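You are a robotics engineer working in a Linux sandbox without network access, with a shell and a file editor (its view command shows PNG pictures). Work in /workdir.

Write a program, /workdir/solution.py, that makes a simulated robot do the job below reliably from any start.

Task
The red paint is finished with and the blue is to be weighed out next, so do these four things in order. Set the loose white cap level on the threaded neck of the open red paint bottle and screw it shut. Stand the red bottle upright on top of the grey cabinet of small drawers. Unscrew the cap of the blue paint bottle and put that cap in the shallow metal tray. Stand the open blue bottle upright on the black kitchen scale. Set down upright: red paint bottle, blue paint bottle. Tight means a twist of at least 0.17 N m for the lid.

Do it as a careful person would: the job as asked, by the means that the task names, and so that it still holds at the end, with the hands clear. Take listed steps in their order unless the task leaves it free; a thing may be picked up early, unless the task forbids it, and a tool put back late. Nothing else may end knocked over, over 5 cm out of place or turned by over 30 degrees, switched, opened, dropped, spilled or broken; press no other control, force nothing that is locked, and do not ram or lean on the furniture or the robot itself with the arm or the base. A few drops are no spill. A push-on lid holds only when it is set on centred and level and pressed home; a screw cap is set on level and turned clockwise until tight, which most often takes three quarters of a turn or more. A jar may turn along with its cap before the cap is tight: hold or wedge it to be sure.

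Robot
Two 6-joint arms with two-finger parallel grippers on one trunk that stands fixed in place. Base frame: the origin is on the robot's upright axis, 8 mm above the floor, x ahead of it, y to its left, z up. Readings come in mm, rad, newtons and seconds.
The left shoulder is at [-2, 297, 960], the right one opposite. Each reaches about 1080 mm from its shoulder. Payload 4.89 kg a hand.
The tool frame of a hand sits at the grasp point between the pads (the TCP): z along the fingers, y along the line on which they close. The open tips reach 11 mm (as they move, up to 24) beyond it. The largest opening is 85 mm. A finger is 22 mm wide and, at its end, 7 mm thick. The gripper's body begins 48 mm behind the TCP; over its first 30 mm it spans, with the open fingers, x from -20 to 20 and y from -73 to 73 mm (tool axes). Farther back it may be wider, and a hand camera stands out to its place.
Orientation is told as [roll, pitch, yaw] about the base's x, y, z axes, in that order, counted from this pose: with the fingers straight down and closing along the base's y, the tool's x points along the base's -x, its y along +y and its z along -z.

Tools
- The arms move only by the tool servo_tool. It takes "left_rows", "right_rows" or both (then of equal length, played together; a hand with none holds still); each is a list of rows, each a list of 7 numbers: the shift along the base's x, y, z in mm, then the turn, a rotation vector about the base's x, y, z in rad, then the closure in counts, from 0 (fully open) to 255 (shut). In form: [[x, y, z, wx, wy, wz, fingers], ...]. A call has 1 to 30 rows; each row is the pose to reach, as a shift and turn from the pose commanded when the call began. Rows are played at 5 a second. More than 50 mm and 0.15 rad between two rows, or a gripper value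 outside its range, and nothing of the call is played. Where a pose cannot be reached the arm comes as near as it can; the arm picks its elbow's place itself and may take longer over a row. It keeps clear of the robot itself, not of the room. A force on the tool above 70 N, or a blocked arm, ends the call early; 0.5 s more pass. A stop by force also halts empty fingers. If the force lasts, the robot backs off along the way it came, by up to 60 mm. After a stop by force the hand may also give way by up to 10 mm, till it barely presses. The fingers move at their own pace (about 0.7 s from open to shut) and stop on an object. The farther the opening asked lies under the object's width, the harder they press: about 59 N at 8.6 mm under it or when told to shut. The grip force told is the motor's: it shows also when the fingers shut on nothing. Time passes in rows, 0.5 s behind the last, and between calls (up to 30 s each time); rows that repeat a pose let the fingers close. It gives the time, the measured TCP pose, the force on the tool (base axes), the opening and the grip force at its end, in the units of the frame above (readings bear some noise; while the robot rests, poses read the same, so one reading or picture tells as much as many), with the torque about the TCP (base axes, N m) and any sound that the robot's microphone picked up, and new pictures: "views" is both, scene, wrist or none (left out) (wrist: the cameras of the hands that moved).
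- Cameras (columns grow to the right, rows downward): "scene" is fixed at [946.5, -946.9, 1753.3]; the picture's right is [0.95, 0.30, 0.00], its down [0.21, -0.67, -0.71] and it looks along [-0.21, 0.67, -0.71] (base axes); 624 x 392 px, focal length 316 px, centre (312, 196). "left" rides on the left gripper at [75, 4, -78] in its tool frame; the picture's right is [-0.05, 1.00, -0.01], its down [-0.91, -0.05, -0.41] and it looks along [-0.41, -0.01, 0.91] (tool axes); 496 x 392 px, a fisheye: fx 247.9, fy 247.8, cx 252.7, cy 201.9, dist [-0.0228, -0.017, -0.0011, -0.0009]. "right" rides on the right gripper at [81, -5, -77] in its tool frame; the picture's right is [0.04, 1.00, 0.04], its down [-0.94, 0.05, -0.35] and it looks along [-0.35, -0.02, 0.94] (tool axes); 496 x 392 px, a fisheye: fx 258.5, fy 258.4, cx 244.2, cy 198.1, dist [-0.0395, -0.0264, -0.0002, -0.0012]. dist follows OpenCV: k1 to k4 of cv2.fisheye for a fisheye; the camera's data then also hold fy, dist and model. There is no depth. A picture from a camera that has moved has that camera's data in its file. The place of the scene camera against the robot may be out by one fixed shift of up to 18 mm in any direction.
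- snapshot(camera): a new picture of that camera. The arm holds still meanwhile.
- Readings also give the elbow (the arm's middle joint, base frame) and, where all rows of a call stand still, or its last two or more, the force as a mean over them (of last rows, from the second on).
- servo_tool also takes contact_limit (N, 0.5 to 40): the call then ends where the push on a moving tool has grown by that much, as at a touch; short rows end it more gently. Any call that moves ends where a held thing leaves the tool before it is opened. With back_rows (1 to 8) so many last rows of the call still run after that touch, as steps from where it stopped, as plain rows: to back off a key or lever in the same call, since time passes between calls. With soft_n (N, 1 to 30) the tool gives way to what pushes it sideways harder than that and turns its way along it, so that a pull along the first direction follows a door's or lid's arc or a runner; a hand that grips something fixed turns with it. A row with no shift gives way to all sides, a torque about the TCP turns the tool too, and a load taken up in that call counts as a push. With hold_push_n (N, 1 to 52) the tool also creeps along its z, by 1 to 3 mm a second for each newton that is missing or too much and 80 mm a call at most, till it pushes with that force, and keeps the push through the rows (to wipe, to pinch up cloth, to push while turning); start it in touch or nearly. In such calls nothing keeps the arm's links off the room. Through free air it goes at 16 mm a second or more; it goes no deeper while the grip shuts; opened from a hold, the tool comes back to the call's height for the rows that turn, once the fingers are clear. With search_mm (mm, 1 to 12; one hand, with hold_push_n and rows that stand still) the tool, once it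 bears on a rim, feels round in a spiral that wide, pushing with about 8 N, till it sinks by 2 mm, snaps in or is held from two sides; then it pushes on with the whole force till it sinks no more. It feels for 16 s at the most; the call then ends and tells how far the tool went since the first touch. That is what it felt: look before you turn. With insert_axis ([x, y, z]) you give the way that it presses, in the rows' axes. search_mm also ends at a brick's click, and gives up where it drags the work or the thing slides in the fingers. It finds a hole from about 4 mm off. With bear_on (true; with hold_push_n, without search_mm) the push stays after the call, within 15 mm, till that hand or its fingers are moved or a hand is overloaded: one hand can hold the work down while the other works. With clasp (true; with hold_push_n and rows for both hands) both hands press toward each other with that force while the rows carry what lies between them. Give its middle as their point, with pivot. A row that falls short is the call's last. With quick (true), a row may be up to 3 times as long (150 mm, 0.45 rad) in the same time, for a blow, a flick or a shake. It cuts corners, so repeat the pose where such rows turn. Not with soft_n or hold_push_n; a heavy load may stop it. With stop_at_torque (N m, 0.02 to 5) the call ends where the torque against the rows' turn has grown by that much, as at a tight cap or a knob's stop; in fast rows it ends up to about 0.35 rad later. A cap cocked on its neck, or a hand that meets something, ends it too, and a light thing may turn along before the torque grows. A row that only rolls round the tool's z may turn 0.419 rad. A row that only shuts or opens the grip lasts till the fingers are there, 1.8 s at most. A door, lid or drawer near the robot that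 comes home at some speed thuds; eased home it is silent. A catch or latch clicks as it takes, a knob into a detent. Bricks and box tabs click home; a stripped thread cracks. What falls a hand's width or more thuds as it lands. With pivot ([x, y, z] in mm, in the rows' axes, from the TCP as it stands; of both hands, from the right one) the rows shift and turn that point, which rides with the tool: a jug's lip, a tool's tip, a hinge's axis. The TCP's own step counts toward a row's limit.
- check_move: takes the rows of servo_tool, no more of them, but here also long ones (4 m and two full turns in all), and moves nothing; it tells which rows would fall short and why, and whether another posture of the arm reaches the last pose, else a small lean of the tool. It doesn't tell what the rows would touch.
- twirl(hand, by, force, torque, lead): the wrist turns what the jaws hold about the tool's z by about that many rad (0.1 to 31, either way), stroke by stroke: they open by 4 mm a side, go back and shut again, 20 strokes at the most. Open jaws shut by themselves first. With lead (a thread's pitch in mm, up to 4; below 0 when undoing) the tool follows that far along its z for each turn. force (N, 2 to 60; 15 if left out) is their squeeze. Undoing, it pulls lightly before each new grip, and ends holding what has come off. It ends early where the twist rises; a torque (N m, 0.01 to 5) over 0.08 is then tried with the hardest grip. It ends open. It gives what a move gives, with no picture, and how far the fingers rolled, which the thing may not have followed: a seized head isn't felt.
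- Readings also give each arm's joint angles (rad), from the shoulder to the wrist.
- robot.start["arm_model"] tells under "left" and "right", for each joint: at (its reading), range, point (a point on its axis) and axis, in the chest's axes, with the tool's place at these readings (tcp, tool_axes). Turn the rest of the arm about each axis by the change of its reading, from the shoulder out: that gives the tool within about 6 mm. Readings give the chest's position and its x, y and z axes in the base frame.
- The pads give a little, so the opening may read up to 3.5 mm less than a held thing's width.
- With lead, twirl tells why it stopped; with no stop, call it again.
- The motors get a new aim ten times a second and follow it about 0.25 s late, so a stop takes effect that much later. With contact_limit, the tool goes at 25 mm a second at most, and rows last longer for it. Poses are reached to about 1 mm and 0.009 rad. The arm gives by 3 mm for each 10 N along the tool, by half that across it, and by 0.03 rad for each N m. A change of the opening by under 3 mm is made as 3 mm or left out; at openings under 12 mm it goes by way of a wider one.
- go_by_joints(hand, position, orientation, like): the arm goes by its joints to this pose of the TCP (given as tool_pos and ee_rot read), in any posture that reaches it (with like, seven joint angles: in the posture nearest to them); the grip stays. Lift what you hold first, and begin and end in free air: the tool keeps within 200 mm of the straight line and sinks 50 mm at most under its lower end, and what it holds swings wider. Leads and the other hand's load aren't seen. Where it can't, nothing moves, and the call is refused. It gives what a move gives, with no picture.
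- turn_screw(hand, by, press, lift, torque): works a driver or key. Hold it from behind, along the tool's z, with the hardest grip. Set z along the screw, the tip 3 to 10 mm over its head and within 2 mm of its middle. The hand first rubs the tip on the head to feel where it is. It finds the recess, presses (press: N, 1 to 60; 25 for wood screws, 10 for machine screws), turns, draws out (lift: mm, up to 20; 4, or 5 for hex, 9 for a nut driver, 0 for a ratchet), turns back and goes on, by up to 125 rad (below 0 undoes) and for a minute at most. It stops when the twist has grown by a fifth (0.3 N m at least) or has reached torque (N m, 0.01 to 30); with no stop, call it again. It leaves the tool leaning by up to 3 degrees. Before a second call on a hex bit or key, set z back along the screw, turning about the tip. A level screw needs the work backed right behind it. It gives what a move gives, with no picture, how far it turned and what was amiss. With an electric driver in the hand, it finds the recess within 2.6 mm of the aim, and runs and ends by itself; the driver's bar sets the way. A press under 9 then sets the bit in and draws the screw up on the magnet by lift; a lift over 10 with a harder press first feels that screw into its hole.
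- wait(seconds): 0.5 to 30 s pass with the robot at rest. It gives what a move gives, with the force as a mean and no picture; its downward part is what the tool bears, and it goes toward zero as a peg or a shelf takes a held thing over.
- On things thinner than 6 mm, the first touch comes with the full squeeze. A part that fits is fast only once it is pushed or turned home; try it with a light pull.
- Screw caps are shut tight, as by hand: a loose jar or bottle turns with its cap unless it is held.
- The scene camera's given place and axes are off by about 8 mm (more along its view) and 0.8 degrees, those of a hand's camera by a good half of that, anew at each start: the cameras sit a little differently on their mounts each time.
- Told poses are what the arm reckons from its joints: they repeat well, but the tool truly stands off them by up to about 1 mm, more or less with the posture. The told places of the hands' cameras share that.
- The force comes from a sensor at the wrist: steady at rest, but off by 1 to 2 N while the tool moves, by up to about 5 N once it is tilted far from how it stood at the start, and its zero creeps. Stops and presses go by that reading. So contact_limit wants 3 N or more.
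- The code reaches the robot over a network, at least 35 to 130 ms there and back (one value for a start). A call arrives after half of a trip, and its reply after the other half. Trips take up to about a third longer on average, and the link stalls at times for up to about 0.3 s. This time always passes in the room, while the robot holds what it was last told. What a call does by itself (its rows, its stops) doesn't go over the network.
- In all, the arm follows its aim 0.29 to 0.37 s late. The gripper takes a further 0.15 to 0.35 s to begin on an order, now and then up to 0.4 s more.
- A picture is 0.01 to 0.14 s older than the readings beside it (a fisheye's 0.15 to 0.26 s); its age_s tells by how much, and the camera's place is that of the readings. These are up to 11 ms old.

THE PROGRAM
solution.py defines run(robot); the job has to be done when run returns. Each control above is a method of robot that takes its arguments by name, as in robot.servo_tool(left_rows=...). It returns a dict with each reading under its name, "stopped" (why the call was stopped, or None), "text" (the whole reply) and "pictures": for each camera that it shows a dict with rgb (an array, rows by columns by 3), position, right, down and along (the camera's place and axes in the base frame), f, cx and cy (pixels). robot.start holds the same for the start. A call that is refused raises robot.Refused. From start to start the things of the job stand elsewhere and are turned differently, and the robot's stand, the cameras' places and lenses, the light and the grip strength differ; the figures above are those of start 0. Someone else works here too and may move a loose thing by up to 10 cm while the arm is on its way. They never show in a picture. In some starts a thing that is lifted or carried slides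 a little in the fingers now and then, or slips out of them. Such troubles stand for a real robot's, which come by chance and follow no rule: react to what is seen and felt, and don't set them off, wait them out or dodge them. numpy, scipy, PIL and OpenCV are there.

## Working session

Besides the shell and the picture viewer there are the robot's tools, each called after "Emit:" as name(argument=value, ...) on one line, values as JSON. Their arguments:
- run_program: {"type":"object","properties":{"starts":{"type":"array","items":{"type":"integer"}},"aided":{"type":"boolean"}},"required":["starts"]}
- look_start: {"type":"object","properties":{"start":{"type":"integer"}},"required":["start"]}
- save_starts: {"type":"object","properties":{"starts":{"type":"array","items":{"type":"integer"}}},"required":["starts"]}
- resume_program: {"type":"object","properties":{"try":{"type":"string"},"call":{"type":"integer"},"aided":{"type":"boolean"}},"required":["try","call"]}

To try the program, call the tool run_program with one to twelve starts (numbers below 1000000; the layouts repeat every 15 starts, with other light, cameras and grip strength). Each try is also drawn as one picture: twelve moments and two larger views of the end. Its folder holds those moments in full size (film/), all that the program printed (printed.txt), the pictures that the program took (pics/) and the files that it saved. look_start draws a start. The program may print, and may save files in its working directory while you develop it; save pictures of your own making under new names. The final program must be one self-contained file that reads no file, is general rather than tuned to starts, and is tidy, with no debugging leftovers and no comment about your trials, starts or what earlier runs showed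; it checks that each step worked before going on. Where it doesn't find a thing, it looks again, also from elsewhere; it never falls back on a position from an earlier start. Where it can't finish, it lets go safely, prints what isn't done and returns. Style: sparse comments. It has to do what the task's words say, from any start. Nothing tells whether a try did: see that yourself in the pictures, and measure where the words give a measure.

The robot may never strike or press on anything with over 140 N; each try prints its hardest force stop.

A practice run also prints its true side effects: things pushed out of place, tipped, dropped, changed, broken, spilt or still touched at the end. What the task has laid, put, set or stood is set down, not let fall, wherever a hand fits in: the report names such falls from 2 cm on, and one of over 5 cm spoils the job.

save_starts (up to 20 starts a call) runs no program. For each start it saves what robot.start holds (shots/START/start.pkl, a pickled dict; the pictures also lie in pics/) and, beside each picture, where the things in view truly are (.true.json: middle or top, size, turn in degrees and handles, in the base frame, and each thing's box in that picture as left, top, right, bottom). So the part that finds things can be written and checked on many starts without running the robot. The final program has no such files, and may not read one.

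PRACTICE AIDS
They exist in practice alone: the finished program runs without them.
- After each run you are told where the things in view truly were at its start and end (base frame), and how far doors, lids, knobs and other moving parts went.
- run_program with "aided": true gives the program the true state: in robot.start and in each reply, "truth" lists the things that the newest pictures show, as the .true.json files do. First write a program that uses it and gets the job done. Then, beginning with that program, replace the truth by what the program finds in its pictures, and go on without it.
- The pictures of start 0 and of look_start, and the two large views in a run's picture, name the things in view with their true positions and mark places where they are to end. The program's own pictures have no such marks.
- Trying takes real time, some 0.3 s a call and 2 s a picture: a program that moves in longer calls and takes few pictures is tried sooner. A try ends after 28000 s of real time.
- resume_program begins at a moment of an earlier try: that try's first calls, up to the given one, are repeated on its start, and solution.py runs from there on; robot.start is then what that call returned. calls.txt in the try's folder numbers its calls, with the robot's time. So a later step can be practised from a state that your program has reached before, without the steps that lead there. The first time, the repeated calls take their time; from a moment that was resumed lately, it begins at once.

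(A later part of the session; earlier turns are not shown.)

View /workdir/tmp/z.png

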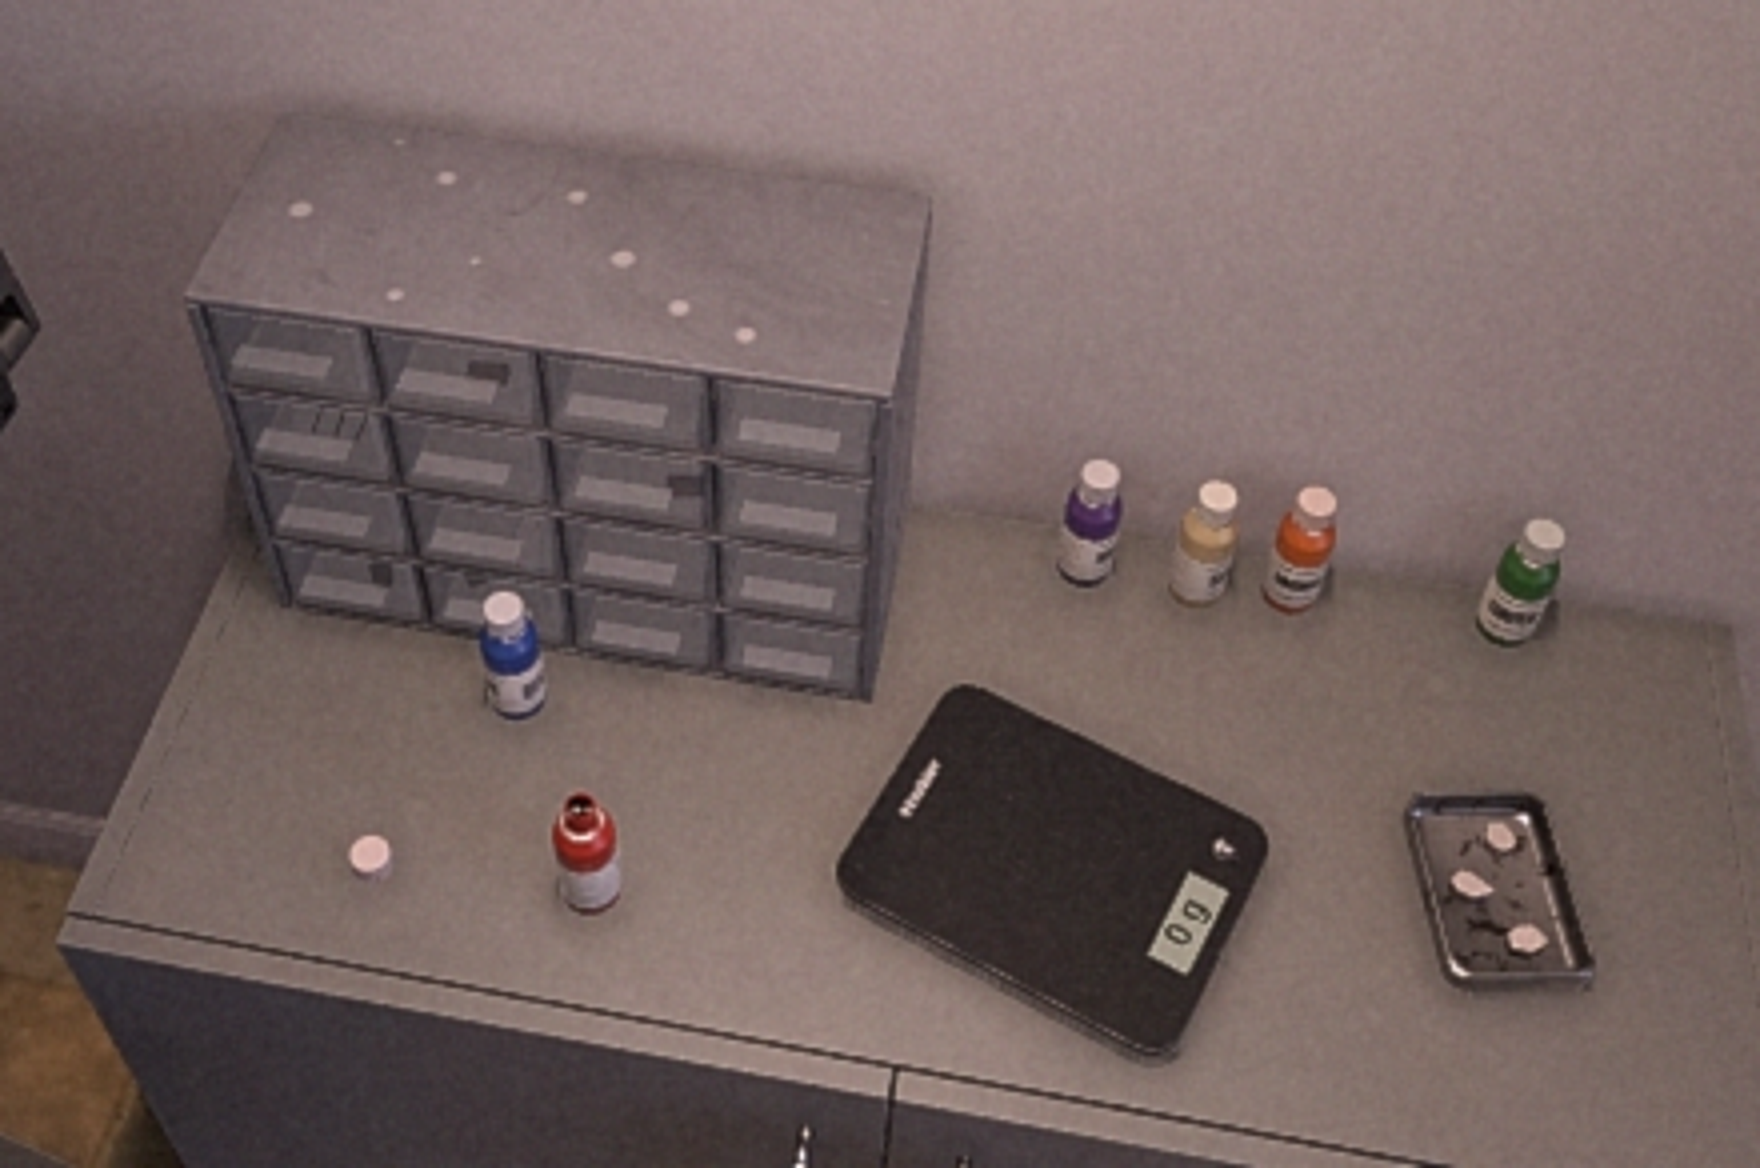

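```bash
cd /workdir; mkdir -p dev
cat > dev/kin.py <<'EOF'
import numpy as np
from scipy.spatial.transform import Rotation

X, Y, Z = np.eye(3)
DOWN = np.diag([-1.0, 1.0, -1.0])

def rot(v):
    return Rotation.from_rotvec(v).as_matrix()

def rotvec(m):
    return Rotation.from_matrix(m).as_rotvec()

def from_rpy(a):
    return Rotation.from_euler("xyz", a).as_matrix() @ DOWN

def to_rpy(m):
    return Rotation.from_matrix(m @ DOWN).as_euler("xyz")

def wrap(a):
    return (a + np.pi) % (2 * np.pi) - np.pi

def tool_axes(heading, lean=0.0, roll=0.0):
    """Fingers lean from straight down toward the heading; with roll 0 the camera trails."""
    return rot(Z * heading) @ rot(-Y * lean) @ rot(Z * roll) @ DOWN

class Kin:
    def __init__(self, model, chest):
        pts, axes = np.array(model["point"]) + chest, np.array(model["axis"])
        self.base = pts[0]
        self.side = -np.sign(self.base[1])
        self.range = np.array(model["range"])
        n = axes[1]
        flat = lambda v: np.linalg.norm(v - n * (v @ n))
        self.upper, self.fore = flat(pts[3] - pts[1]), flat(pts[4] - pts[3])
        self.lateral = [(pts[i] - pts[0]) @ n for i in (1, 3, 4, 5)]
        wrist = pts[5] + axes[5] * ((pts[6] - pts[5]) @ axes[5])
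        self.link = np.linalg.norm(wrist - pts[5])
        self.hand = np.linalg.norm(np.array(model["tcp"]) + chest - wrist)

    def fk(self, q):
        s = self.side
        a = s * q[0]
        u, n = np.array([np.cos(a), np.sin(a), 0]), np.array([-np.sin(a), np.cos(a), 0])
        d = lambda t: u * np.sin(t) + Z * np.cos(t)
        elbow = self.base + self.upper * d(q[1])
        w1 = elbow + self.fore * d(q[1] + q[3])
        t = q[1] + q[3] - q[4]
        R = rot(Z * a) @ rot(Y * t) @ rot(-s * X * (q[5] - np.pi / 2)) @ rot(-s * Z * q[6]) @ DOWN
        w2 = w1 + n * self.lateral[3]
        w3 = w2 + self.link * d(t + np.pi / 2)
        return w3 + R[:, 2] * self.hand, R

    def ik(self, p, R, flip=False):
        s = self.side
        w3 = p - R[:, 2] * self.hand - self.base
        r2 = w3[0] ** 2 + w3[1] ** 2 - self.lateral[3] ** 2
        if r2 <= 0:
            return None
        r = np.sqrt(r2)
        a = np.arctan2(w3[1], w3[0]) - np.arctan2(self.lateral[3], r)
        M = rot(-Z * a) @ R @ DOWN
        t, b, c = Rotation.from_matrix(M).as_euler("YXZ")
        if flip:
            t, b, c = t + np.pi, np.pi - b, c + np.pi
        r, h = r - self.link * np.cos(t), w3[2] + self.link * np.sin(t)
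        k = (r * r + h * h - self.upper ** 2 - self.fore ** 2) / (2 * self.upper * self.fore)
        if abs(k) > 1:
            return None
        q3 = np.arccos(k)
        q1 = np.arctan2(r, h) - np.arctan2(self.fore * np.sin(q3), self.upper + self.fore * k)
        mid = self.range[4].mean()
        q = np.array([wrap(s * a), q1, 0, q3, wrap(q1 + q3 - t - mid) + mid, wrap(np.pi / 2 - s * b), wrap(-s * c)])
        return q
EOF
cd dev; python3 -c "
from kin import *
import pickle
np.set_printoptions(precision=3,suppress=True)
for s in [0,7,13]:
    d=pickle.load(open(f'../shots/{s}/start.pkl','rb'))
    for h in ['left','right']:
        m=d['arm_model'][h]
        k=Kin(m,np.array(d['chest position']))
        print(k.upper,k.fore,k.lateral,k.link,k.hand)
        p,R=k.fk(m['at'])
        print(p,d[h+'_tool_pos'],to_rpy(R),d[h+'_ee_rot'])
        print(k.ik(p,R),m['at'],k.ik(p,R,True))
        # generic check
        rng=np.random.default_rng(0)
        for i in range(3):
            q=np.array(m['at'])+rng.normal(size=7)*0.5;q[2]=0
            P=np.array(m['tcp']);RR=np.array(m['tool_axes']).T
            for j in range(6,-1,-1):
                if j==2: continue
                r=rot(np.array(m['axis'][j])*(q[j]-m['at'][j]));o=np.array(m['point'][j])
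                P=o+r@(P-o);RR=r@RR
            p,R=k.fk(q)
            print('  ',P+[0,0,960]-p,rotvec(RR@R.T),k.ik(p,R)-q)
"

```

```text
424.99644188688364 391.9803311182823 [np.float64(-138.01441999999997), np.float64(-6.986220000000011), np.float64(-6.990269999999987), np.float64(-134.00268999999997)] 99.94798218090183 242.0099950018876
[ 371.27   112.51  1318.983] [371.4, 112.4, 1319.0] [-0.  0.  0.] [0.0, 0.0, 0.0]
[ 0.468 -0.078  0.     1.179  1.101  1.571  0.468] [0.46792, -0.07784, 0.0, 1.17932, 1.10148, 1.57062, 0.4681] [ 0.468  0.474  0.     0.492  4.108 -1.571 -2.673]
   [ 0.017 -0.011 -0.013] [-0. -0. -0.] [-0. -0.  0.  0.  0.  0.  0.]
   [-0.006  0.015  0.013] [-0. -0. -0.] [-0. -0.  0. -0. -0. -0. -0.]
   [-0.011  0.014  0.053] [ 0. -0. -0.] [ 0.  0.  0. -0. -0.  0. -0.]
424.9977034992211 392.0062999489251 [np.float64(137.95377000000002), np.float64(7.031790000000021), np.float64(7.003500000000003), np.float64(134.03226999999998)] 99.98270124447437 242.09115338807382
[ 362.298 -141.3   1275.632] [362.2, -141.4, 1275.7] [-0.001 -0.003 -0.001] [-0.002, -0.001, -0.002]
[ 0.414 -0.184  0.     1.391  1.208  1.573  0.416] [0.41417, -0.18413, 0.0, 1.3905, 1.20829, 1.57307, 0.41556] [ 0.414  0.304  0.     0.867  4.315 -1.573 -2.726]
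   [-0.004 -0.018 -0.036] [0. 0. 0.] [-0. -0.  0.  0.  0.  0. -0.]
   [ 0.017  0.017 -0.044] [-0.  0.  0.] [ 0. -0.  0.  0.  0.  0.  0.]
   [ 0.011 -0.008 -0.009] [0. 0. 0.] [ 0.  0.  0. -0. -0.  0.  0.]
425.0518464863456 392.00191299905345 [np.float64(-137.98327), np.float64(-6.985350000000006), np.float64(-6.9710300000000185), np.float64(-133.99266999999998)] 99.93434230129726 242.05044780826756
[ 380.979  -72.564 1286.091] [380.8, -72.7, 1286.2] [ 0.001  0.002 -0.001] [0.0, 0.002, -0.002]
[0.763 0.273 0.    0.88  1.152 1.57  0.762] [0.76341, 0.27314, 0.0, 0.88, 1.15157, 1.5701, 0.76201] None
   [-0.11 -0.23 -0.01] [-0. -0.  0.] [-0. -0.  0.  0.  0. -0. -0.]
   [-0.087 -0.233  0.046] [-0. -0.  0.] [ 0.  0.  0. -0.  0.  0.  0.]
   [-0.059 -0.229  0.003] [-0. -0.  0.] [ 0.  0.  0. -0. -0. -0.  0.]
424.95268890275105 392.0588218318655 [np.float64(137.97760999999997), np.float64(6.970889999999989), np.float64(6.985850000000006), np.float64(134.00331000000003)] 99.9649290771976 242.00000171272924
[ 345.867 -440.776 1321.202] [345.6, -440.8, 1321.1] [ 0.    -0.    -0.002] [0.0, 0.0, -0.002]
[-0.56  -0.422  0.     1.411  0.989  1.57  -0.559] [-0.56025, -0.42237, 0.0, 1.41092, 0.98855, 1.57045, -0.55868] [-0.56   0.009  0.     1.089  4.24  -1.57   2.583]
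   [-0.175 -0.215  0.01 ] [-0.  0. -0.] [ 0. -0.  0.  0.  0.  0.  0.]
   [-0.099 -0.221 -0.05 ] [-0.  0. -0.] [1.228 0.246 0.    0.217 1.036 1.09  0.821]
   [-0.163 -0.164  0.011] [-0.  0. -0.] [ 0.732  0.211  0.    -0.185 -0.554  0.338  0.867]
425.01115223705733 391.9659414418632 [np.float64(-137.99218), np.float64(-7.011780000000002), np.float64(-7.039160000000063), np.float64(-134.01953999999998)] 100.0231512699889 242.13026847589506
[ 387.303  -26.221 1289.309] [387.7, -26.2, 1289.4] [0.    0.002 0.002] [0.0, 0.002, 0.002]
[0.693 0.182 0.    0.986 1.167 1.57  0.694] [0.69272, 0.18186, 0.0, 0.98629, 1.16658, 1.56992, 0.69429] None
   [ 0.423 -0.039  0.003] [0. 0. 0.] [0. 0. 0. 0. 0. 0. 0.]
   [ 0.357 -0.16   0.026] [0. 0. 0.] [-0. -0.  0.  0. -0.  0. -0.]
   [ 0.336 -0.041  0.037] [0. 0. 0.] [ 0.  0.  0. -0. -0.  0. -0.]
424.9391226114529 392.0370754454069 [np.float64(138.00472000000002), np.float64(7.001040000000029), np.float64(7.039459999999978), np.float64(133.98052)] 99.93466963713618 242.070770270977
[ 226.929 -314.021 1319.108] [227.3, -314.0, 1319.1] [-0.    -0.003  0.002] [0.0, -0.004, 0.002]
[-0.179 -0.63   0.     1.484  0.856  1.571 -0.181] [-0.17942, -0.63024, 0.0, 1.48405, 0.85643, 1.57062, -0.18099] [-0.179 -0.235  0.     1.305  4.214 -1.571  2.961]
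   [ 0.293 -0.093  0.065] [-0. -0. -0.] [ 0.  0.  0. -0.  0. -0.  0.]
   [ 0.216 -0.11   0.067] [-0.  0. -0.] [1.97  0.567 0.    0.269 1.331 1.792 1.079]
   [ 0.26  -0.023  0.075] [-0. -0. -0.] [ 1.72   0.687  0.    -0.449 -1.226  0.002  2.128]
```

```bash
cd /workdir; cat > dev/base.py <<'EOF'

import pickle, json
np.set_printoptions(precision=3, suppress=True, linewidth=200)

class Dev:
    def __init__(self, robot):
        self.robot = robot
        self.r = robot.start
        self.grip = {"left": 0, "right": 0}
        self.n = 0
        self.truth = {}
        self.note(robot.start)
    def note(self, r):
        self.r = r
        for t in r.get("truth", []) or []:
            self.truth[t["name"]] = t
        return r
    def pose(self, h):
        return np.array(self.r[h + "_tool_pos"]), from_rpy(self.r[h + "_ee_rot"])
    def move(self, h, p=None, R=None, grip=None, step=35, turn=0.13, **kw):
        while True:
            p0, R0 = self.pose(h)
            dp = np.zeros(3) if p is None else np.array(p, float) - p0
            w = np.zeros(3) if R is None else rotvec(R @ R0.T)
            if grip is not None: self.grip[h] = grip
            n = int(max(1, np.ceil(np.linalg.norm(dp) / step), np.ceil(np.linalg.norm(w) / turn)))
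            rows = [[*(dp * k / n), *(w * k / n), self.grip[h]] for k in range(1, min(n, 30) + 1)]
            rows = [[float(v) for v in r] for r in rows]
            r = self.note(self.robot.servo_tool(**{h + "_rows": rows}, **kw))
            if r["stopped"]: print("STOP", r["stopped"])
            if n <= 30 or r["stopped"]: return r
    def show(self, h, tag=""):
        r = self.r
        print(tag, h, "t", r["time"], r[h + "_tool_pos"], r[h + "_ee_rot"], "F", r[h + "_ft_force"], "M", r[h + "_moment"], "w", r[h + "_grip_width"], r[h + "_finger_force"], "q", r[h + "_joint angles"], r["stopped"])
    def snap(self, c):
        r = self.robot.snapshot(camera=c)
        for t in r.get("truth", []) or []:
            self.truth[t["name"]] = t
        return r["pictures"][c]
    def shift(self, h, dp=(0,0,0), w=(0,0,0), n=1, grip=None, hold=0, **kw):
        if grip is not None: self.grip[h] = grip
        dp, w = np.array(dp, float), np.array(w, float)
        rows = [[*(dp * k / n), *(w * k / n), self.grip[h]] for k in list(range(1, n + 1)) + [n] * hold]
        rows = [[float(v) for v in r] for r in rows]
        r = self.note(self.robot.servo_tool(**{h + "_rows": rows}, **kw))
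        if r["stopped"]: print("STOP", r["stopped"])
        return r
EOF
cat > dev/e1.py <<'EOF'

def run(robot):
    d = Dev(robot)
    print(robot.start.keys())
    print(robot.start["truth"])
    K = {h: Kin(robot.start["arm_model"][h], np.array([0, 0, 960.])) for h in ("left", "right")}
    pic = robot.start["pictures"]["scene"]
    ray = pic["along"] + pic["right"] * (282 - pic["cx"]) / pic["f"] + pic["down"] * (185 - pic["cy"]) / pic["f"]
    cap = pic["position"] + ray * (808 - pic["position"][2]) / ray[2]
    print("cap", cap)
    d.move("left", [300, 300, 1250], DOWN)
    for z in (1150, 1000, 900):
        r = d.move("right", [cap[0], cap[1], z], tool_axes(0.7), views="wrist")
        d.show("right")
    print(r["text"])
    print(r["truth"])
    d.move("right", grip=255, views="wrist")
    d.move("right", grip=170, views="wrist"); d.show("right")
    d.move("right", [cap[0], cap[1], 1200], tool_axes(0.7), grip=0)
    d.move("right", [700, -300, 1150], tool_axes(0.0, 0.3), views="wrist")
    d.move("right", [950, -450, 1050], tool_axes(0.0, 0.6), views="wrist")
    d.move("right", [500, -300, 1200], tool_axes(0.0, 0.0))
    R = tool_axes(-0.8, np.pi / 2, np.pi)
    p = np.array([450, 0, 1100.])
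    q = K["left"].ik(p, R, True)
    print(q, K["left"].ik(p, R, False))
    try:
        r = d.note(robot.go_by_joints(hand="left", position=list(p), orientation=list(to_rpy(R)), like=list(q)))
        print(r["text"])
    except robot.Refused as e:
        print("refused", e)
    d.move("right", [520, -120, 1200], tool_axes(0.7, 0.0), views="both")
    d.snap("left")
    print(robot.check_move(right_rows=[[-70, 120, -50, 0, 0, 0, 0], [-70, 120, -100, 0, 0, 0, 0],[-70, 120, -120, 0, 0, 0, 0]]))
EOF
cat dev/kin.py dev/base.py dev/e1.py > solution.py
```

```text
(no output)
```

Emit:
run_program(starts=[0], aided=true)

```text
start 0: the program ran to its end; ended at 28 s after 14 calls; force stops 0; side effects: none; picture: runs/002_start0/film.png
truly, at the start (base frame, mm): red paint bottle middle [566.0, 84.0, 841.0], turned -4.0 degrees; small parts cabinet top top [756.0, 82.0, 1092.0], turned -45.0 degrees; blue paint bottle middle [616.0, -92.0, 841.0], turned -23.0 degrees; scrap tray middle [1093.0, -483.0, 803.0], turned -165.0 degrees; kitchen scale pan top [883.0, -303.0, 810.0], turned 38.0 degrees; top left small parts cabinet drawer middle [650.0, 181.0, 1040.0], slid to 0.0 (shut 0.0, open 125.0); top second small parts cabinet drawer middle [718.0, 113.0, 1040.0], slid to 0.0 (shut 0.0, open 125.0)
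truly, at the end (base frame, mm): red paint bottle middle [566.0, 84.0, 841.0], turned -4.0 degrees; small parts cabinet top top [756.0, 82.0, 1092.0], turned -45.0 degrees; blue paint bottle middle [616.0, -92.0, 841.0], turned -23.0 degrees; scrap tray middle [1093.0, -483.0, 803.0], turned -165.0 degrees; kitchen scale pan top [883.0, -303.0, 810.0], turned 38.0 degrees; model brick middle [689.0, 114.0, 1027.0], turned -169.0 degrees; top left small parts cabinet drawer middle [650.0, 181.0, 1040.0], slid to 0.0 (shut 0.0, open 125.0); model brick middle [708.0, 68.0, 1027.0], turned 159.0 degrees; lid middle [616.0, -92.0, 886.0], turned -23.0 degrees; top second small parts cabinet drawer middle [718.0, 113.0, 1040.0], slid to 0.0 (shut 0.0, open 125.0); second left small parts cabinet drawer middle [650.0, 181.0, 967.0], slid to -0.0 (shut 0.0, open 125.0); model rebar middle [629.0, 188.0, 952.0], turned 51.0 degrees; model rebar middle [641.0, 177.0, 952.0], turned 48.0 degrees; model rebar middle [652.0, 166.0, 952.0], turned 45.0 degrees; lid middle [524.0, -34.0, 800.0], turned 43.0 degrees; second second small parts cabinet drawer middle [718.0, 113.0, 967.0], slid to 0.0 (shut 0.0, open 125.0)
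truly, parts that move: top left small parts cabinet drawer slides from 0 (shut) to 125 (open) mm: 0 at the start, 0 to 0 on the way, 0 at the end; top second small parts cabinet drawer slides from 0 (shut) to 125 (open) mm: 0 at the start, 0 to 0 on the way, 0 at the end; top third small parts cabinet drawer slides from 0 (shut) to 125 (open) mm: 0 at the start, 0 to 0 on the way, 0 at the end; second left small parts cabinet drawer slides from 0 (shut) to 125 (open) mm: -0 at the start, -0 to -0 on the way, -0 at the end; second second small parts cabinet drawer slides from 0 (shut) to 125 (open) mm: 0 at the start, 0 to 0 on the way, 0 at the end; second third small parts cabinet drawer slides from 0 (shut) to 125 (open) mm: 0 at the start, 0 to 0 on the way, 0 at the end; third left small parts cabinet drawer slides from 0 (shut) to 125 (open) mm: 0 at the start, 0 to 0 on the way, 0 at the end; third second small parts cabinet drawer slides from 0 (shut) to 125 (open) mm: 0 at the start, 0 to 0 on the way, 0 at the end
h', 'every row is in reach': '', 'truth': [{'name': 'red paint bottle', 'centre': [566.0, 84.0, 841.0], 'size': [36.0, 36.0, 98.0], 'yaw': -4.0, 'tilt': 0, 'foot_top_z': [792.0, 890.0]}, {'name': 'small parts cabinet top', 'top': [756.0, 82.0, 1092.0], 'size': [388.0, 148.0], 'yaw': -45.0}, {'name': 'blue paint bottle', 'centre': [616.0, -92.0, 841.0], 'size': [36.0, 36.0, 98.0], 'yaw': -23.0, 'tilt': 0, 'foot_top_z': [792.0, 890.0]}, {'name': 'scrap tray', 'centre': [1093.0, -483.0, 803.0], 'size': [120.0, 85.0, 22.0], 'yaw': -165.0, 'tilt': 0, 'foot_top_z': [792.0, 814.0]}, {'name': 'kitchen scale pan', 'top': [883.0, -303.0, 810.0], 'size': [146.0, 140.0], 'yaw': 38.0}, {'name': 'model brick', 'centre': [689.0, 114.0, 1027.0], 'size': [24.0, 12.0,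 8.0], 'yaw': -169.0, 'tilt': 0, 'foot_top_z': [1023.0, 1031.0]}, {'name': 'top left small parts cabinet drawer', 'centre': [650.0, 181.0, 1040.0], 'handles': [[591.0, 122.0, 1056.0]], 'moves': 'slides', 'axis': [-0.71, -0.71, 0.0], 'now': 0.0, 'shut_open': [0.0, 125.0]}, {'name': 'model brick', 'centre': [708.0, 68.0, 1027.0], 'size': [24.0, 12.0, 8.0], 'yaw': 159.0, 'tilt': 0, 'foot_top_z': [1023.0, 1031.0]}, {'name': 'lid', 'centre': [616.0, -92.0, 886.0], 'size': [24.0, 24.0, 16.0], 'yaw': -23.0, 'tilt': 0, 'foot_top_z': [878.0, 894.0]}, {'name': 'top second small parts cabinet drawer', 'centre': [718.0, 113.0, 1040.0], 'handles': [[660.0, 54.0, 1056.0]], 'moves': 'slides', 'axis': [-0.71, -0.71, 0.0], 'now': 0.0, 'shut_open': [0.0, 125.0]}, {'name': 'second left small parts cabinet drawer', 'centre': [650.0, 181.0, 967.0], 'handles': [[591.0, 122.0, 983.0]], 'moves': 'slides', 'axis': [-0.71, -0.71, 0.0], 'now': -0.0, 'shut_open': [0.0, 125.0]}, {'name': 'model rebar', 'centre': [629.0, 188.0, 952.0], 'size': [78.0, 13.0, 6.0], 'yaw': 51.0, 'tilt': 0, 'foot_top_z': [949.0, 955.0]}, {'name': 'model rebar', 'centre': [641.0, 177.0, 952.0], 'size': [78.0, 13.0, 6.0], 'yaw': 48.0, 'tilt': 0, 'foot_top_z': [949.0, 955.0]}, {'name': 'model rebar', 'centre': [652.0, 166.0, 952.0], 'size': [78.0, 13.0, 6.0], 'yaw': 45.0, 'tilt': 0, 'foot_top_z': [949.0, 955.0]}, {'name': 'lid', 'centre': [524.0, -34.0, 800.0], 'size': [24.0, 24.0, 16.0], 'yaw': 43.0, 'tilt': 0, 'foot_top_z': [792.0, 808.0]}, {'name': 'second second small parts cabinet drawer', 'centre': [718.0, 113.0, 967.0], 'handles': [[660.0, 54.0, 983.0]], 'moves': 'slides', 'axis': [-0.71, -0.71, 0.0], 'now': 0.0, 'shut_open': [0.0, 125.0]}], 'pictures': {}}
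```

```bash
cd /workdir; ls runs/002_start0 runs/002_start0/pics runs/002_start0/film; cut -c1-600 runs/002_start0/printed.txt; cat runs/002_start0/calls.txt | cut -c1-200
cat > dev/mont.py <<'EOF'
import sys
from PIL import Image
out, cols, scale = sys.argv[1], int(sys.argv[2]), float(sys.argv[3])
ims=[Image.open(f).convert('RGB') for f in sys.argv[4:]]
ims=[i.resize((int(i.width*scale),int(i.height*scale)),Image.BICUBIC) for i in ims]
w,h=max(i.width for i in ims),max(i.height for i in ims)
W=Image.new('RGB',(w*cols,h*((len(ims)+cols-1)//cols)))
for k,i in enumerate(ims): W.paste(i,(k%cols*w,k//cols*h))
W.save(out)
EOF
python3 dev/mont.py tmp/m.png 3 1.2 $(ls runs/002_start0/pics/*.png | grep -v 000_)
```

```text
runs/002_start0:
calls.txt
film
film.png
pics
printed.txt
solution.py

runs/002_start0/film:
00_0s.png
01_6s.png
02_6s.png
03_13s.png
04_13s.png
05_19s.png
06_19s.png
07_26s.png
08_26s.png
09_28s.png
10_28s.png
11_28s.png

runs/002_start0/pics:
000_left.json
000_left.png
000_right.json
000_right.png
000_scene.json
000_scene.png
002_right.json
002_right.png
003_right.json
003_right.png
005_right.json
005_right.png
006_right.json
006_right.png
007_right.json
007_right.png
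010_right.json
010_right.png
011_right.json
011_right.png
016_right.json
016_right.png
016_scene.json
016_scene.png
017_left.json
017_left.png
dict_keys(['stopped', 'text', 'time', 'left_tool_pos', 'left_ee_rot', 'left_ft_force', 'left_moment', 'left_grip_width', 'left_finger_force', 'left_joint angles', 'left_elbow', 'right_tool_pos', 'right_ee_rot', 'right_ft_force', 'right_moment', 'right_grip_width', 'right_finger_force', 'right_joint angles', 'right_elbow', 'chest position', 'chest axes', 'truth', 'pictures', 'arm_model'])
[{'name': 'red paint bottle', 'centre': [566.0, 84.0, 841.0], 'size': [36.0, 36.0, 98.0], 'yaw': -4.0, 'tilt': 0, 'foot_top_z': [792.0, 890.0]}, {'name': 'small parts cabinet top', 'top': [756.0, 82.0, 1092.0], 'size': [388.0, 148.0], 'yaw': -45.0}, {'name': 'blue paint bottle', 'centre': [616.0, -92.0, 841.0], 'size': [36.0, 36.0, 98.0], 'yaw': -23.0, 'tilt': 0, 'foot_top_z': [792.0, 890.0]}, {'name': 'scrap tray', 'centre': [1093.0, -483.0, 803.0], 'size': [120.0, 85.0, 22.0], 'yaw': -165.0, 'tilt': 0, 'foot_top_z': [792.0, 814.0]}, {'name': 'kitchen scale pan', 'top': [883.0, -303.0, 810.0]
cap [515.189 -22.89  808.   ]
 right t 4.2 [515.7, -22.9, 1149.8] [0.002, -0.004, 0.702] F [0.0, 0.4, 0.3] M [-0.06, 0.0, 0.01] w 85.3 0.1 q [0.492, 0.229, 0.0, 1.297, 1.529, 1.567, -0.209] None
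 right t 5.9 [514.9, -23.3, 1000.3] [0.002, -0.002, 0.703] F [-0.1, 0.1, 0.4] M [0.0, -0.02, -0.01] w 85.3 0.0 q [0.492, 0.279, 0.0, 1.62, 1.901, 1.567, -0.209] None
 right t 7.1 [514.7, -22.3, 900.0] [-0.003, 0.009, 0.695] F [-0.1, -0.2, 0.7] M [0.08, -0.02, 0.01] w 85.3 0.0 q [0.497, 0.387, 0.0, 1.751, 2.129, 1.576, -0.197] None
time: 7.1
left_tool_pos: [299.8, 299.7, 1250.3]
left_ee_rot: [0.0, 0.0, 0.0]
left_ft_force: [0.2, 0.1, -0.1]
left_moment: [-0.02, 0.02, -0.02]
left_grip_width: 85.3
left_finger_force: 0.0
left_joint angles: [-0.058, -0.548, 0.0, 1.672, 1.124, 1.571, -0.058]
left_elbow: [-159.9, 400.0, 1323.1]
right_tool_pos: [514.7, -22.3, 900.0]
right_ee_rot: [-0.003, 0.009, 0.695]
right_ft_force: [-0.1, -0.2, 0.7]
right_moment: [0.08, -0.02, 0.01]
right_grip_width: 85.3
right_finger_force: 0.0
right_joint angles: [0.497, 0.387, 0.0, 1.751, 2.129, 1.576, -0.197]
right_elbow: [198.2, -337.2, 1352.9]
right joints allow a turn about the tool's z of: [3.142, -2.793]
chest position: [0.0, -0.0, 960.0]
chest axes: [[1.0, 0.0, 0.0001], [0.0, 1.0, 0.0], [-0.0001, 0.0, 1.0]]
[{'name': 'red paint bottle', 'centre': [566.0, 84.0, 841.0], 'size': [36.0, 36.0, 98.0], 'yaw': -4.0, 'tilt': 0, 'foot_top_z': [792.0, 890.0]}, {'name': 'small parts cabinet top', 'top': [756.0, 82.0, 1092.0], 'size': [388.0, 148.0], 'yaw': -45.0}, {'name': 'blue paint bottle', 'centre': [616.0, -92.0, 841.0], 'size': [36.0, 36.0, 98.0], 'yaw': -23.0, 'tilt': 0, 'foot_top_z': [792.0, 890.0]}, {'name': 'scrap tray', 'centre': [1093.0, -483.0, 803.0], 'size': [120.0, 85.0, 22.0], 'yaw': -165.0, 'tilt': 0, 'foot_top_z': [792.0, 814.0]}, {'name': 'kitchen scale pan', 'top': [883.0, -303.0, 810.0]
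 right t 10.7 [515.0, -22.6, 899.6] [-0.003, 0.009, 0.695] F [-0.3, -0.3, 0.5] M [0.08, -0.05, 0.01] w 28.1 0.0 q [0.496, 0.387, 0.0, 1.751, 2.131, 1.574, -0.197] None
[ 0.422 -0.103  0.     2.159  0.485 -1.193  0.   ] [ 0.422  0.35   0.     2.379  4.3    1.193 -3.142]
time: 26.2
left_tool_pos: [450.3, 0.2, 1099.6]
left_ee_rot: [-2.548, 1.567, -0.21]
left_ft_force: [2.4, -3.0, -3.3]
left_moment: [-0.32, -0.38, 0.05]
left_grip_width: 85.3
left_finger_force: 0.0
left_joint angles: [0.419, -0.103, 0.0, 2.161, 0.49, -1.185, 0.0]
left_elbow: [17.0, 431.0, 1383.0]
right_tool_pos: [499.9, -300.5, 1199.3]
right_ee_rot: [0.0, -0.007, 0.0]
right_ft_force: [-0.1, 0.0, 0.0]
right_moment: [0.01, -0.04, -0.02]
right_grip_width: 85.3
right_finger_force: 0.0
right_joint angles: [-0.033, -0.127, 0.0, 1.546, 1.428, 1.571, -0.033]
right_elbow: [7.0, -410.9, 1382.2]
chest position: [0.0, -0.0, 960.0]
chest axes: [[1.0, 0.0, 0.0], [0.0, 1.0, 0.0], [0.0, 0.0, 1.0]]
{'stopped': None, 'text': 'every row is in reach', 'every row is in reach': '', 'truth': [{'name': 'red paint bottle', 'centre': [566.0, 84.0, 841.0], 'size': [36.0, 36.0, 98.0], 'yaw': -4.0, 'tilt': 0, 'foot_top_z': [792.0, 890.0]}, {'name': 'small parts cabinet top', 'top': [756.0, 82.0, 1092.0], 'size': [388.0, 148.0], 'yaw': -45.0}, {'name': 'blue paint bottle', 'centre': [616.0, -92.0, 841.0], 'size': [36.0, 36.0, 98.0], 'yaw': -23.0, 'tilt': 0, 'foot_top_z': [792.0, 890.0]}, {'name': 'scrap tray', 'centre': [1093.0, -483.0, 803.0], 'size': [120.0, 85.0, 22.0], 'yaw': -165.0, 'tilt': 0, '
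1 2.0 s servo_tool
2 4.2 s servo_tool
3 5.9 s servo_tool
4 7.1 s servo_tool
5 9.0 s servo_tool
6 10.7 s servo_tool
7 13.2 s servo_tool
8 16.1 s servo_tool
9 18.6 s servo_tool
10 22.3 s servo_tool
11 26.2 s go_by_joints
12 28.1 s servo_tool
13 28.1 s snapshot
14 28.2 s check_move
```

View /workdir/tmp/m.png

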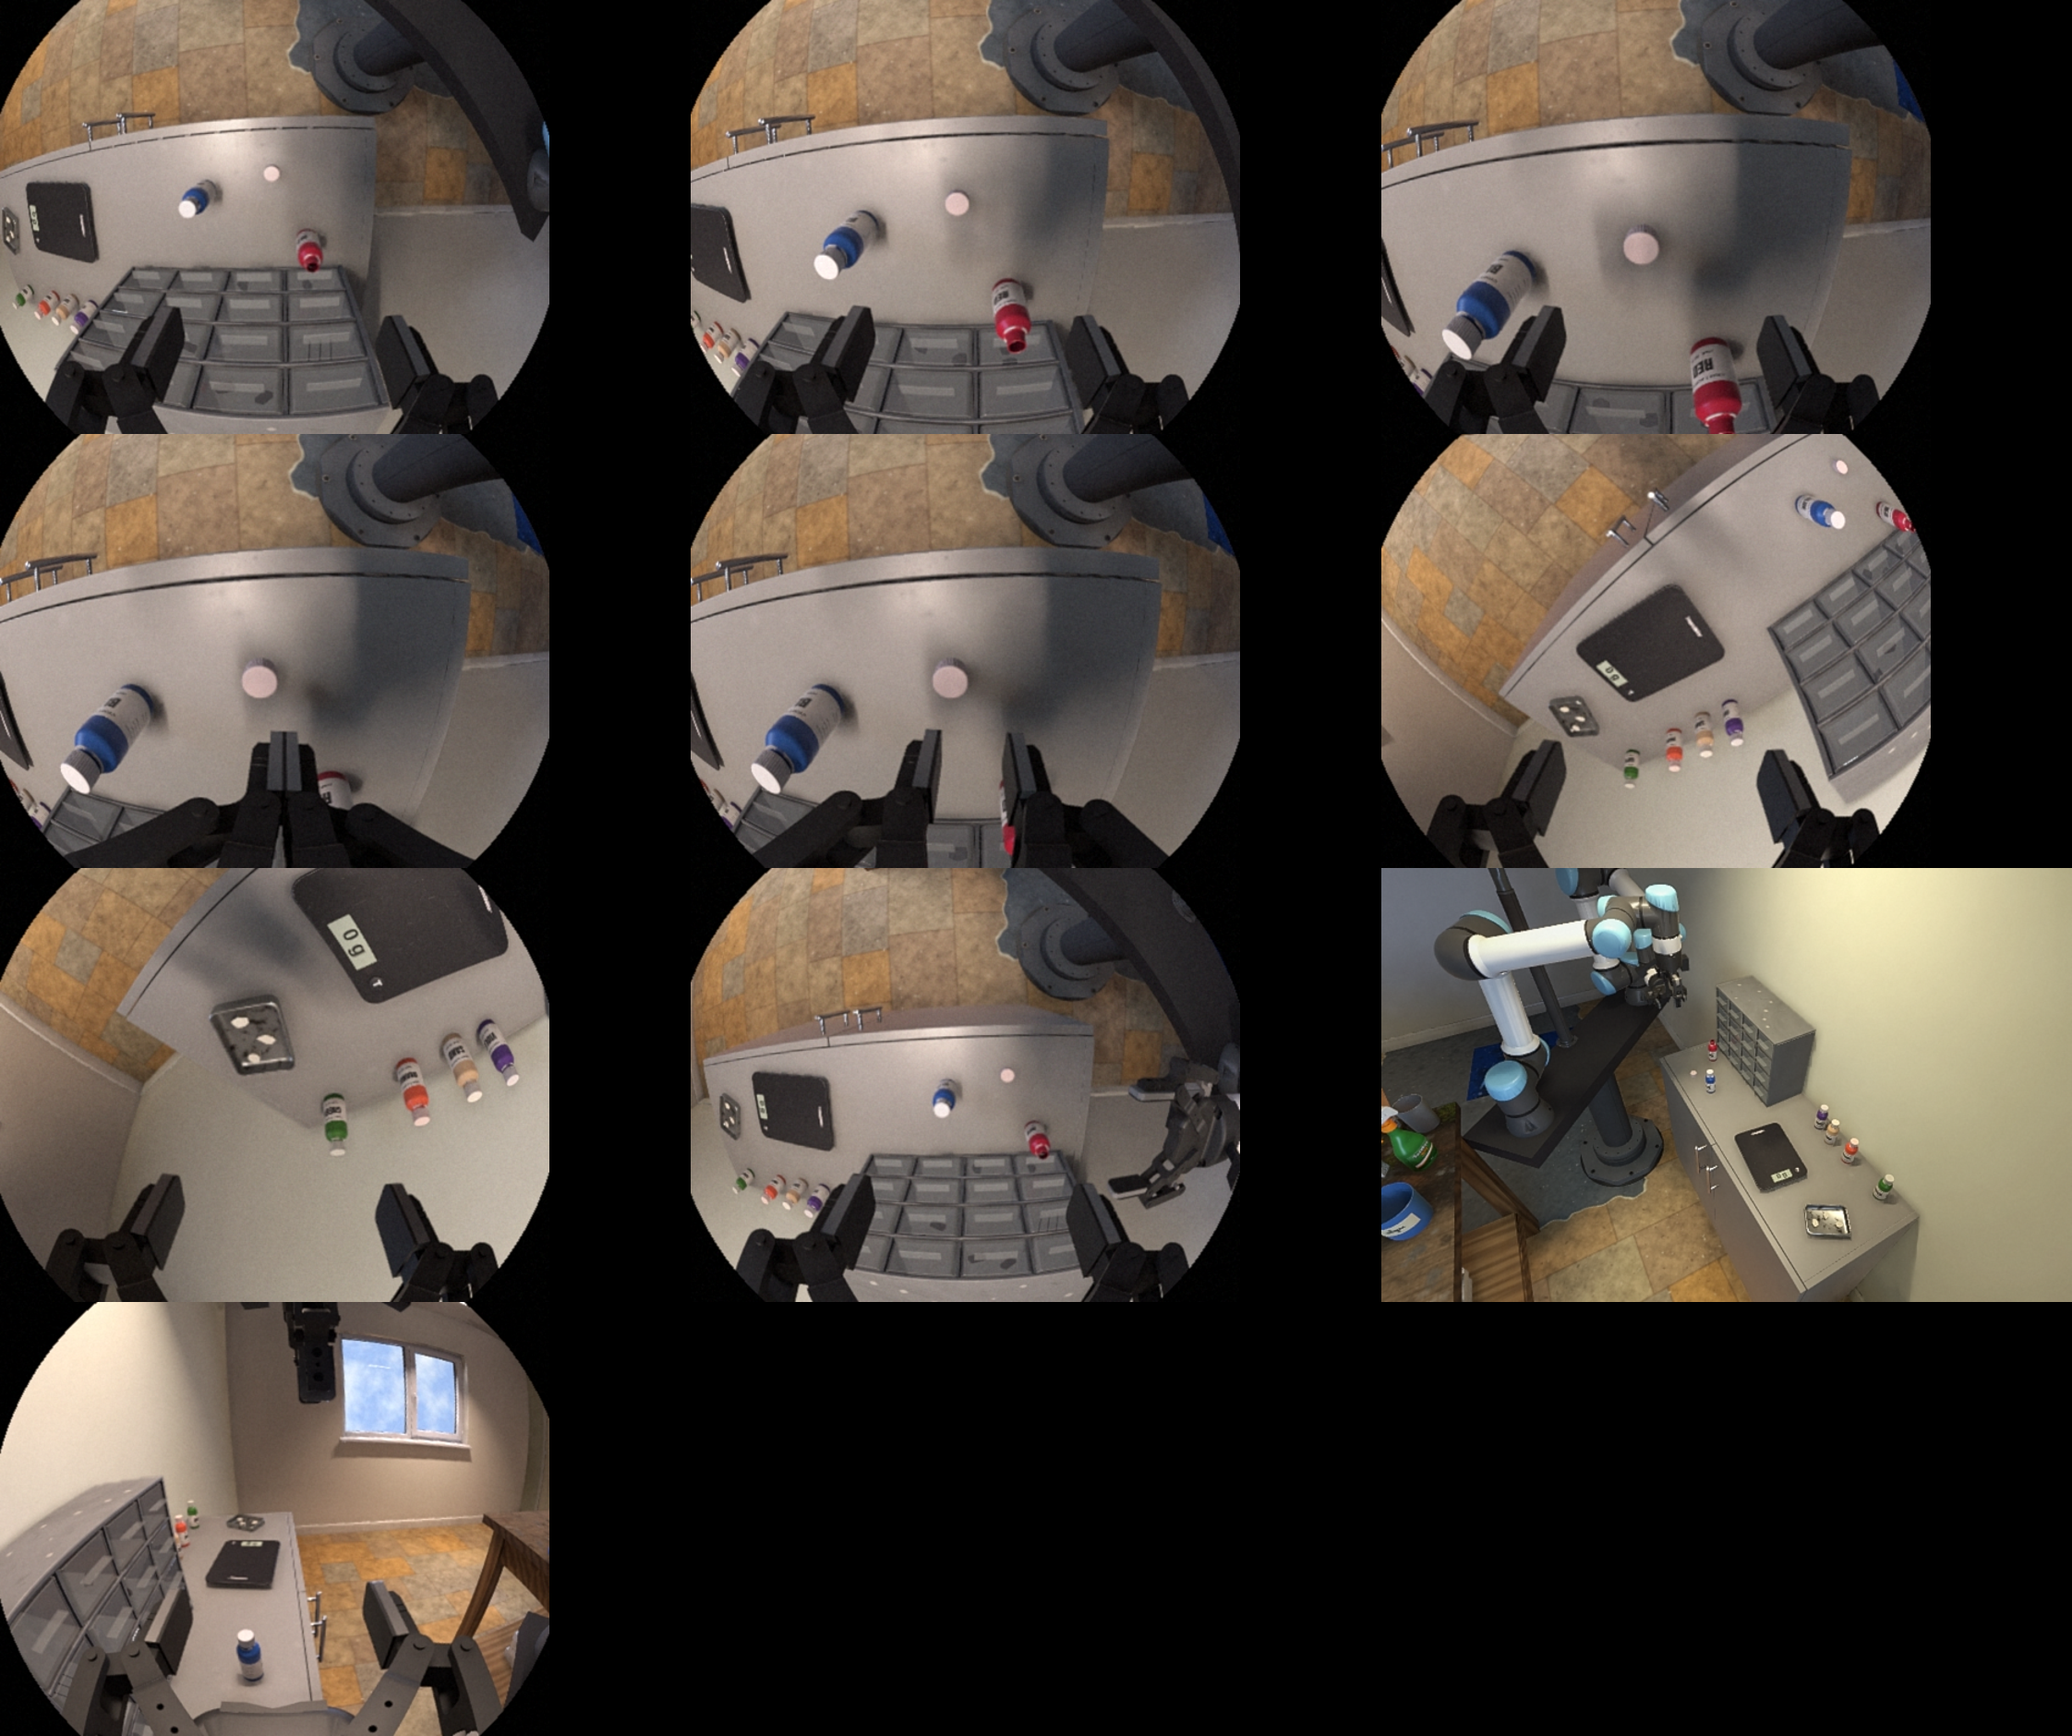

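```bash
cd /workdir; cat > dev/cam.py <<'EOF'
import numpy as np, cv2, json, pickle, glob, os
from PIL import Image

class View:
    def __init__(self, pic):
        self.rgb = np.asarray(pic["rgb"], np.float32)
        self.pos = np.array(pic["position"], float)
        self.axes = np.array([pic["right"], pic["down"], pic["along"]], float)
        self.f = np.array([pic["f"], pic.get("fy", pic["f"])])
        self.c = np.array([pic["cx"], pic["cy"]])
        self.dist = np.array(pic["dist"]) if pic.get("model") == "fisheye" else None
    def project(self, pts):
        v = (np.asarray(pts, float) - self.pos) @ self.axes.T
        if self.dist is None:
            return self.c + self.f * v[..., :2] / np.maximum(v[..., 2:], 1e-6)
        r = np.linalg.norm(v[..., :2], axis=-1, keepdims=True) + 1e-9
        t = np.arctan2(r, v[..., 2:])
        k = self.dist
        t2 = np.minimum(t, 1.3) ** 2
        return self.c + self.f * v[..., :2] / r * t * (1 + t2 * (k[0] + t2 * (k[1] + t2 * (k[2] + t2 * k[3]))))
    def ray(self, px):
        m = (np.asarray(px, float) - self.c) / self.f
        if self.dist is None:
            v = np.concatenate([m, np.ones_like(m[..., :1])], -1)
        else:
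            td = np.linalg.norm(m, axis=-1, keepdims=True) + 1e-9
            t, k = td, self.dist
            for _ in range(10):
                t2 = np.minimum(t, 1.3) ** 2
                t = td / (1 + t2 * (k[0] + t2 * (k[1] + t2 * (k[2] + t2 * k[3]))))
            v = np.concatenate([m / td * np.sin(t), np.cos(t)], -1)
        v = v @ self.axes
        return v / np.linalg.norm(v, axis=-1, keepdims=True)
    def on_plane(self, px, z):
        v = self.ray(px)
        return self.pos + v * (z - self.pos[2]) / v[..., 2:]
    def sample(self, pts, img=None):
        px = self.project(pts).astype(np.float32)
        return cv2.remap(self.rgb if img is None else img, px[..., 0], px[..., 1], cv2.INTER_CUBIC)

def load(png):
    p = json.load(open(png[:-4] + ".json")); p["rgb"] = np.array(Image.open(png).convert("RGB")); return p

def truth(s):
    T = {}
    for c in ["scene", "left", "right"]:
        for t in json.load(open(f"/workdir/shots/{s}/pics/000_{c}.true.json"))["things"]: T[t["name"]] = t
    return T

def cabframe(T):
    c = T["small parts cabinet top"]; a = np.radians(c["yaw"])
    u = np.array([np.cos(a), np.sin(a), 0]); v = np.array([-np.sin(a), np.cos(a), 0])
    return np.array(c["top"]) - [0, 0, 300], u, v
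EOF
cd dev; python3 -c "
from cam import *
def rect(v,T,z=0):
    o,u,w=cabframe(T)
    U,V=np.meshgrid(np.arange(-300,900,1.),np.arange(150,-400,-1.))
    im=v.sample(o+U[...,None]*u+V[...,None]*w+[0,0,z]).clip(0,255).astype(np.uint8)
    for x in range(-300,900,100):
        cv2.putText(im,str(x),(x+300,545),0,0.4,(255,255,0))
        for y in range(-400,150,100): cv2.circle(im,(x+300,150-y),1,(0,255,255),-1)
    for y in range(-300,150,100): cv2.putText(im,str(y),(0,150-y),0,0.4,(255,255,0))
    return im
ims=[rect(View(load('../runs/002_start0/pics/016_right.png')),truth(0)),rect(View(load('../shots/17/pics/000_scene.png')),truth(17))]
Image.fromarray(np.vstack(ims)).save('../tmp/m.png')
for s in range(15):
    T=truth(s);o,u,w=cabframe(T)
    f=lambda p:np.round([(np.array(p)-o)@u,(np.array(p)-o)@w])
    y=T['small parts cabinet top']['yaw']
    print(s,y,'red',f(T['red paint bottle']['centre']),'blue',f(T['blue paint bottle']['centre']),'scale',f(T['kitchen scale pan']['top']),T['kitchen scale pan']['yaw']-y,'tray',f(T['scrap tray']['centre']),'robot',f([0,0,0]),'L',f([60,420,0]),'R',f([60,-420,0]))
"
```

```text
0 -45.0 red [-136. -133.] blue [  24. -222.] scale [ 362. -182.] 83.0 tray [ 638. -161.] robot [-477. -593.] L [-731. -253.] R [-137. -847.]
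1 -44.0 red [ -17. -186.] blue [412. -52.] scale [ 435. -178.] 80.0 tray [ 662. -132.] robot [-473. -573.] L [-721. -229.] R [-138. -834.]
2 -85.0 red [  57. -240.] blue [ -23. -118.] scale [ 309. -167.] 71.0 tray [ 584. -140.] robot [-450. -600.] L [-863. -504.] R [ -26. -577.]
3 -46.0 red [ 181. -273.] blue [  23. -128.] scale [ 368. -225.] 97.0 tray [ 608. -238.] robot [-484. -612.] L [-745. -277.] R [-141. -861.]
4 -50.0 red [ 121. -245.] blue [ 208. -195.] scale [ 365. -198.] 86.0 tray [ 650. -231.] robot [-496. -577.] L [-779. -261.] R [-136. -801.]
5 -88.0 red [ 275. -124.] blue [ 170. -241.] scale [ 473. -237.] 107.0 tray [ 691. -196.] robot [-442. -626.] L [-860. -551.] R [ -20. -581.]
6 -44.0 red [ 168. -221.] blue [  96. -265.] scale [ 419. -210.] 82.0 tray [ 701. -224.] robot [-411. -599.] L [-660. -255.] R [ -77. -859.]
7 -88.0 red [-131. -196.] blue [ -47. -165.] scale [ 311. -190.] 97.0 tray [ 666. -209.] robot [-423. -654.] L [-841. -579.] R [  -1. -608.]
8 -51.0 red [ 144. -294.] blue [  85. -154.] scale [ 358. -223.] 105.0 tray [ 634. -142.] robot [-432. -574.] L [-721. -263.] R [ -68. -791.]
9 -48.0 red [ 234. -162.] blue [  26. -195.] scale [ 411. -215.] 101.0 tray [ 659. -140.] robot [-497. -624.] L [-769. -298.] R [-145. -860.]
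10 -86.0 red [-180. -162.] blue [ -12. -211.] scale [ 279. -181.] 89.0 tray [567. -97.] robot [-437. -627.] L [-852. -538.] R [ -14. -597.]
11 -49.0 red [ 169. -164.] blue [ 232. -206.] scale [ 414. -218.] 78.0 tray [612. -86.] robot [-401. -628.] L [-679. -307.] R [ -45. -858.]
12 -48.0 red [ 212. -191.] blue [  72. -119.] scale [ 384. -218.] 99.0 tray [ 574. -117.] robot [-447. -607.] L [-719. -281.] R [ -95. -843.]
13 -90.0 red [  82. -119.] blue [ -84. -185.] scale [ 275. -220.] 76.0 tray [ 628. -141.] robot [-458. -649.] L [-878. -589.] R [ -38. -589.]
14 -51.0 red [ 158. -234.] blue [  87. -117.] scale [ 320. -200.] 73.0 tray [ 685. -148.] robot [-423. -584.] L [-711. -273.] R [ -59. -802.]
```

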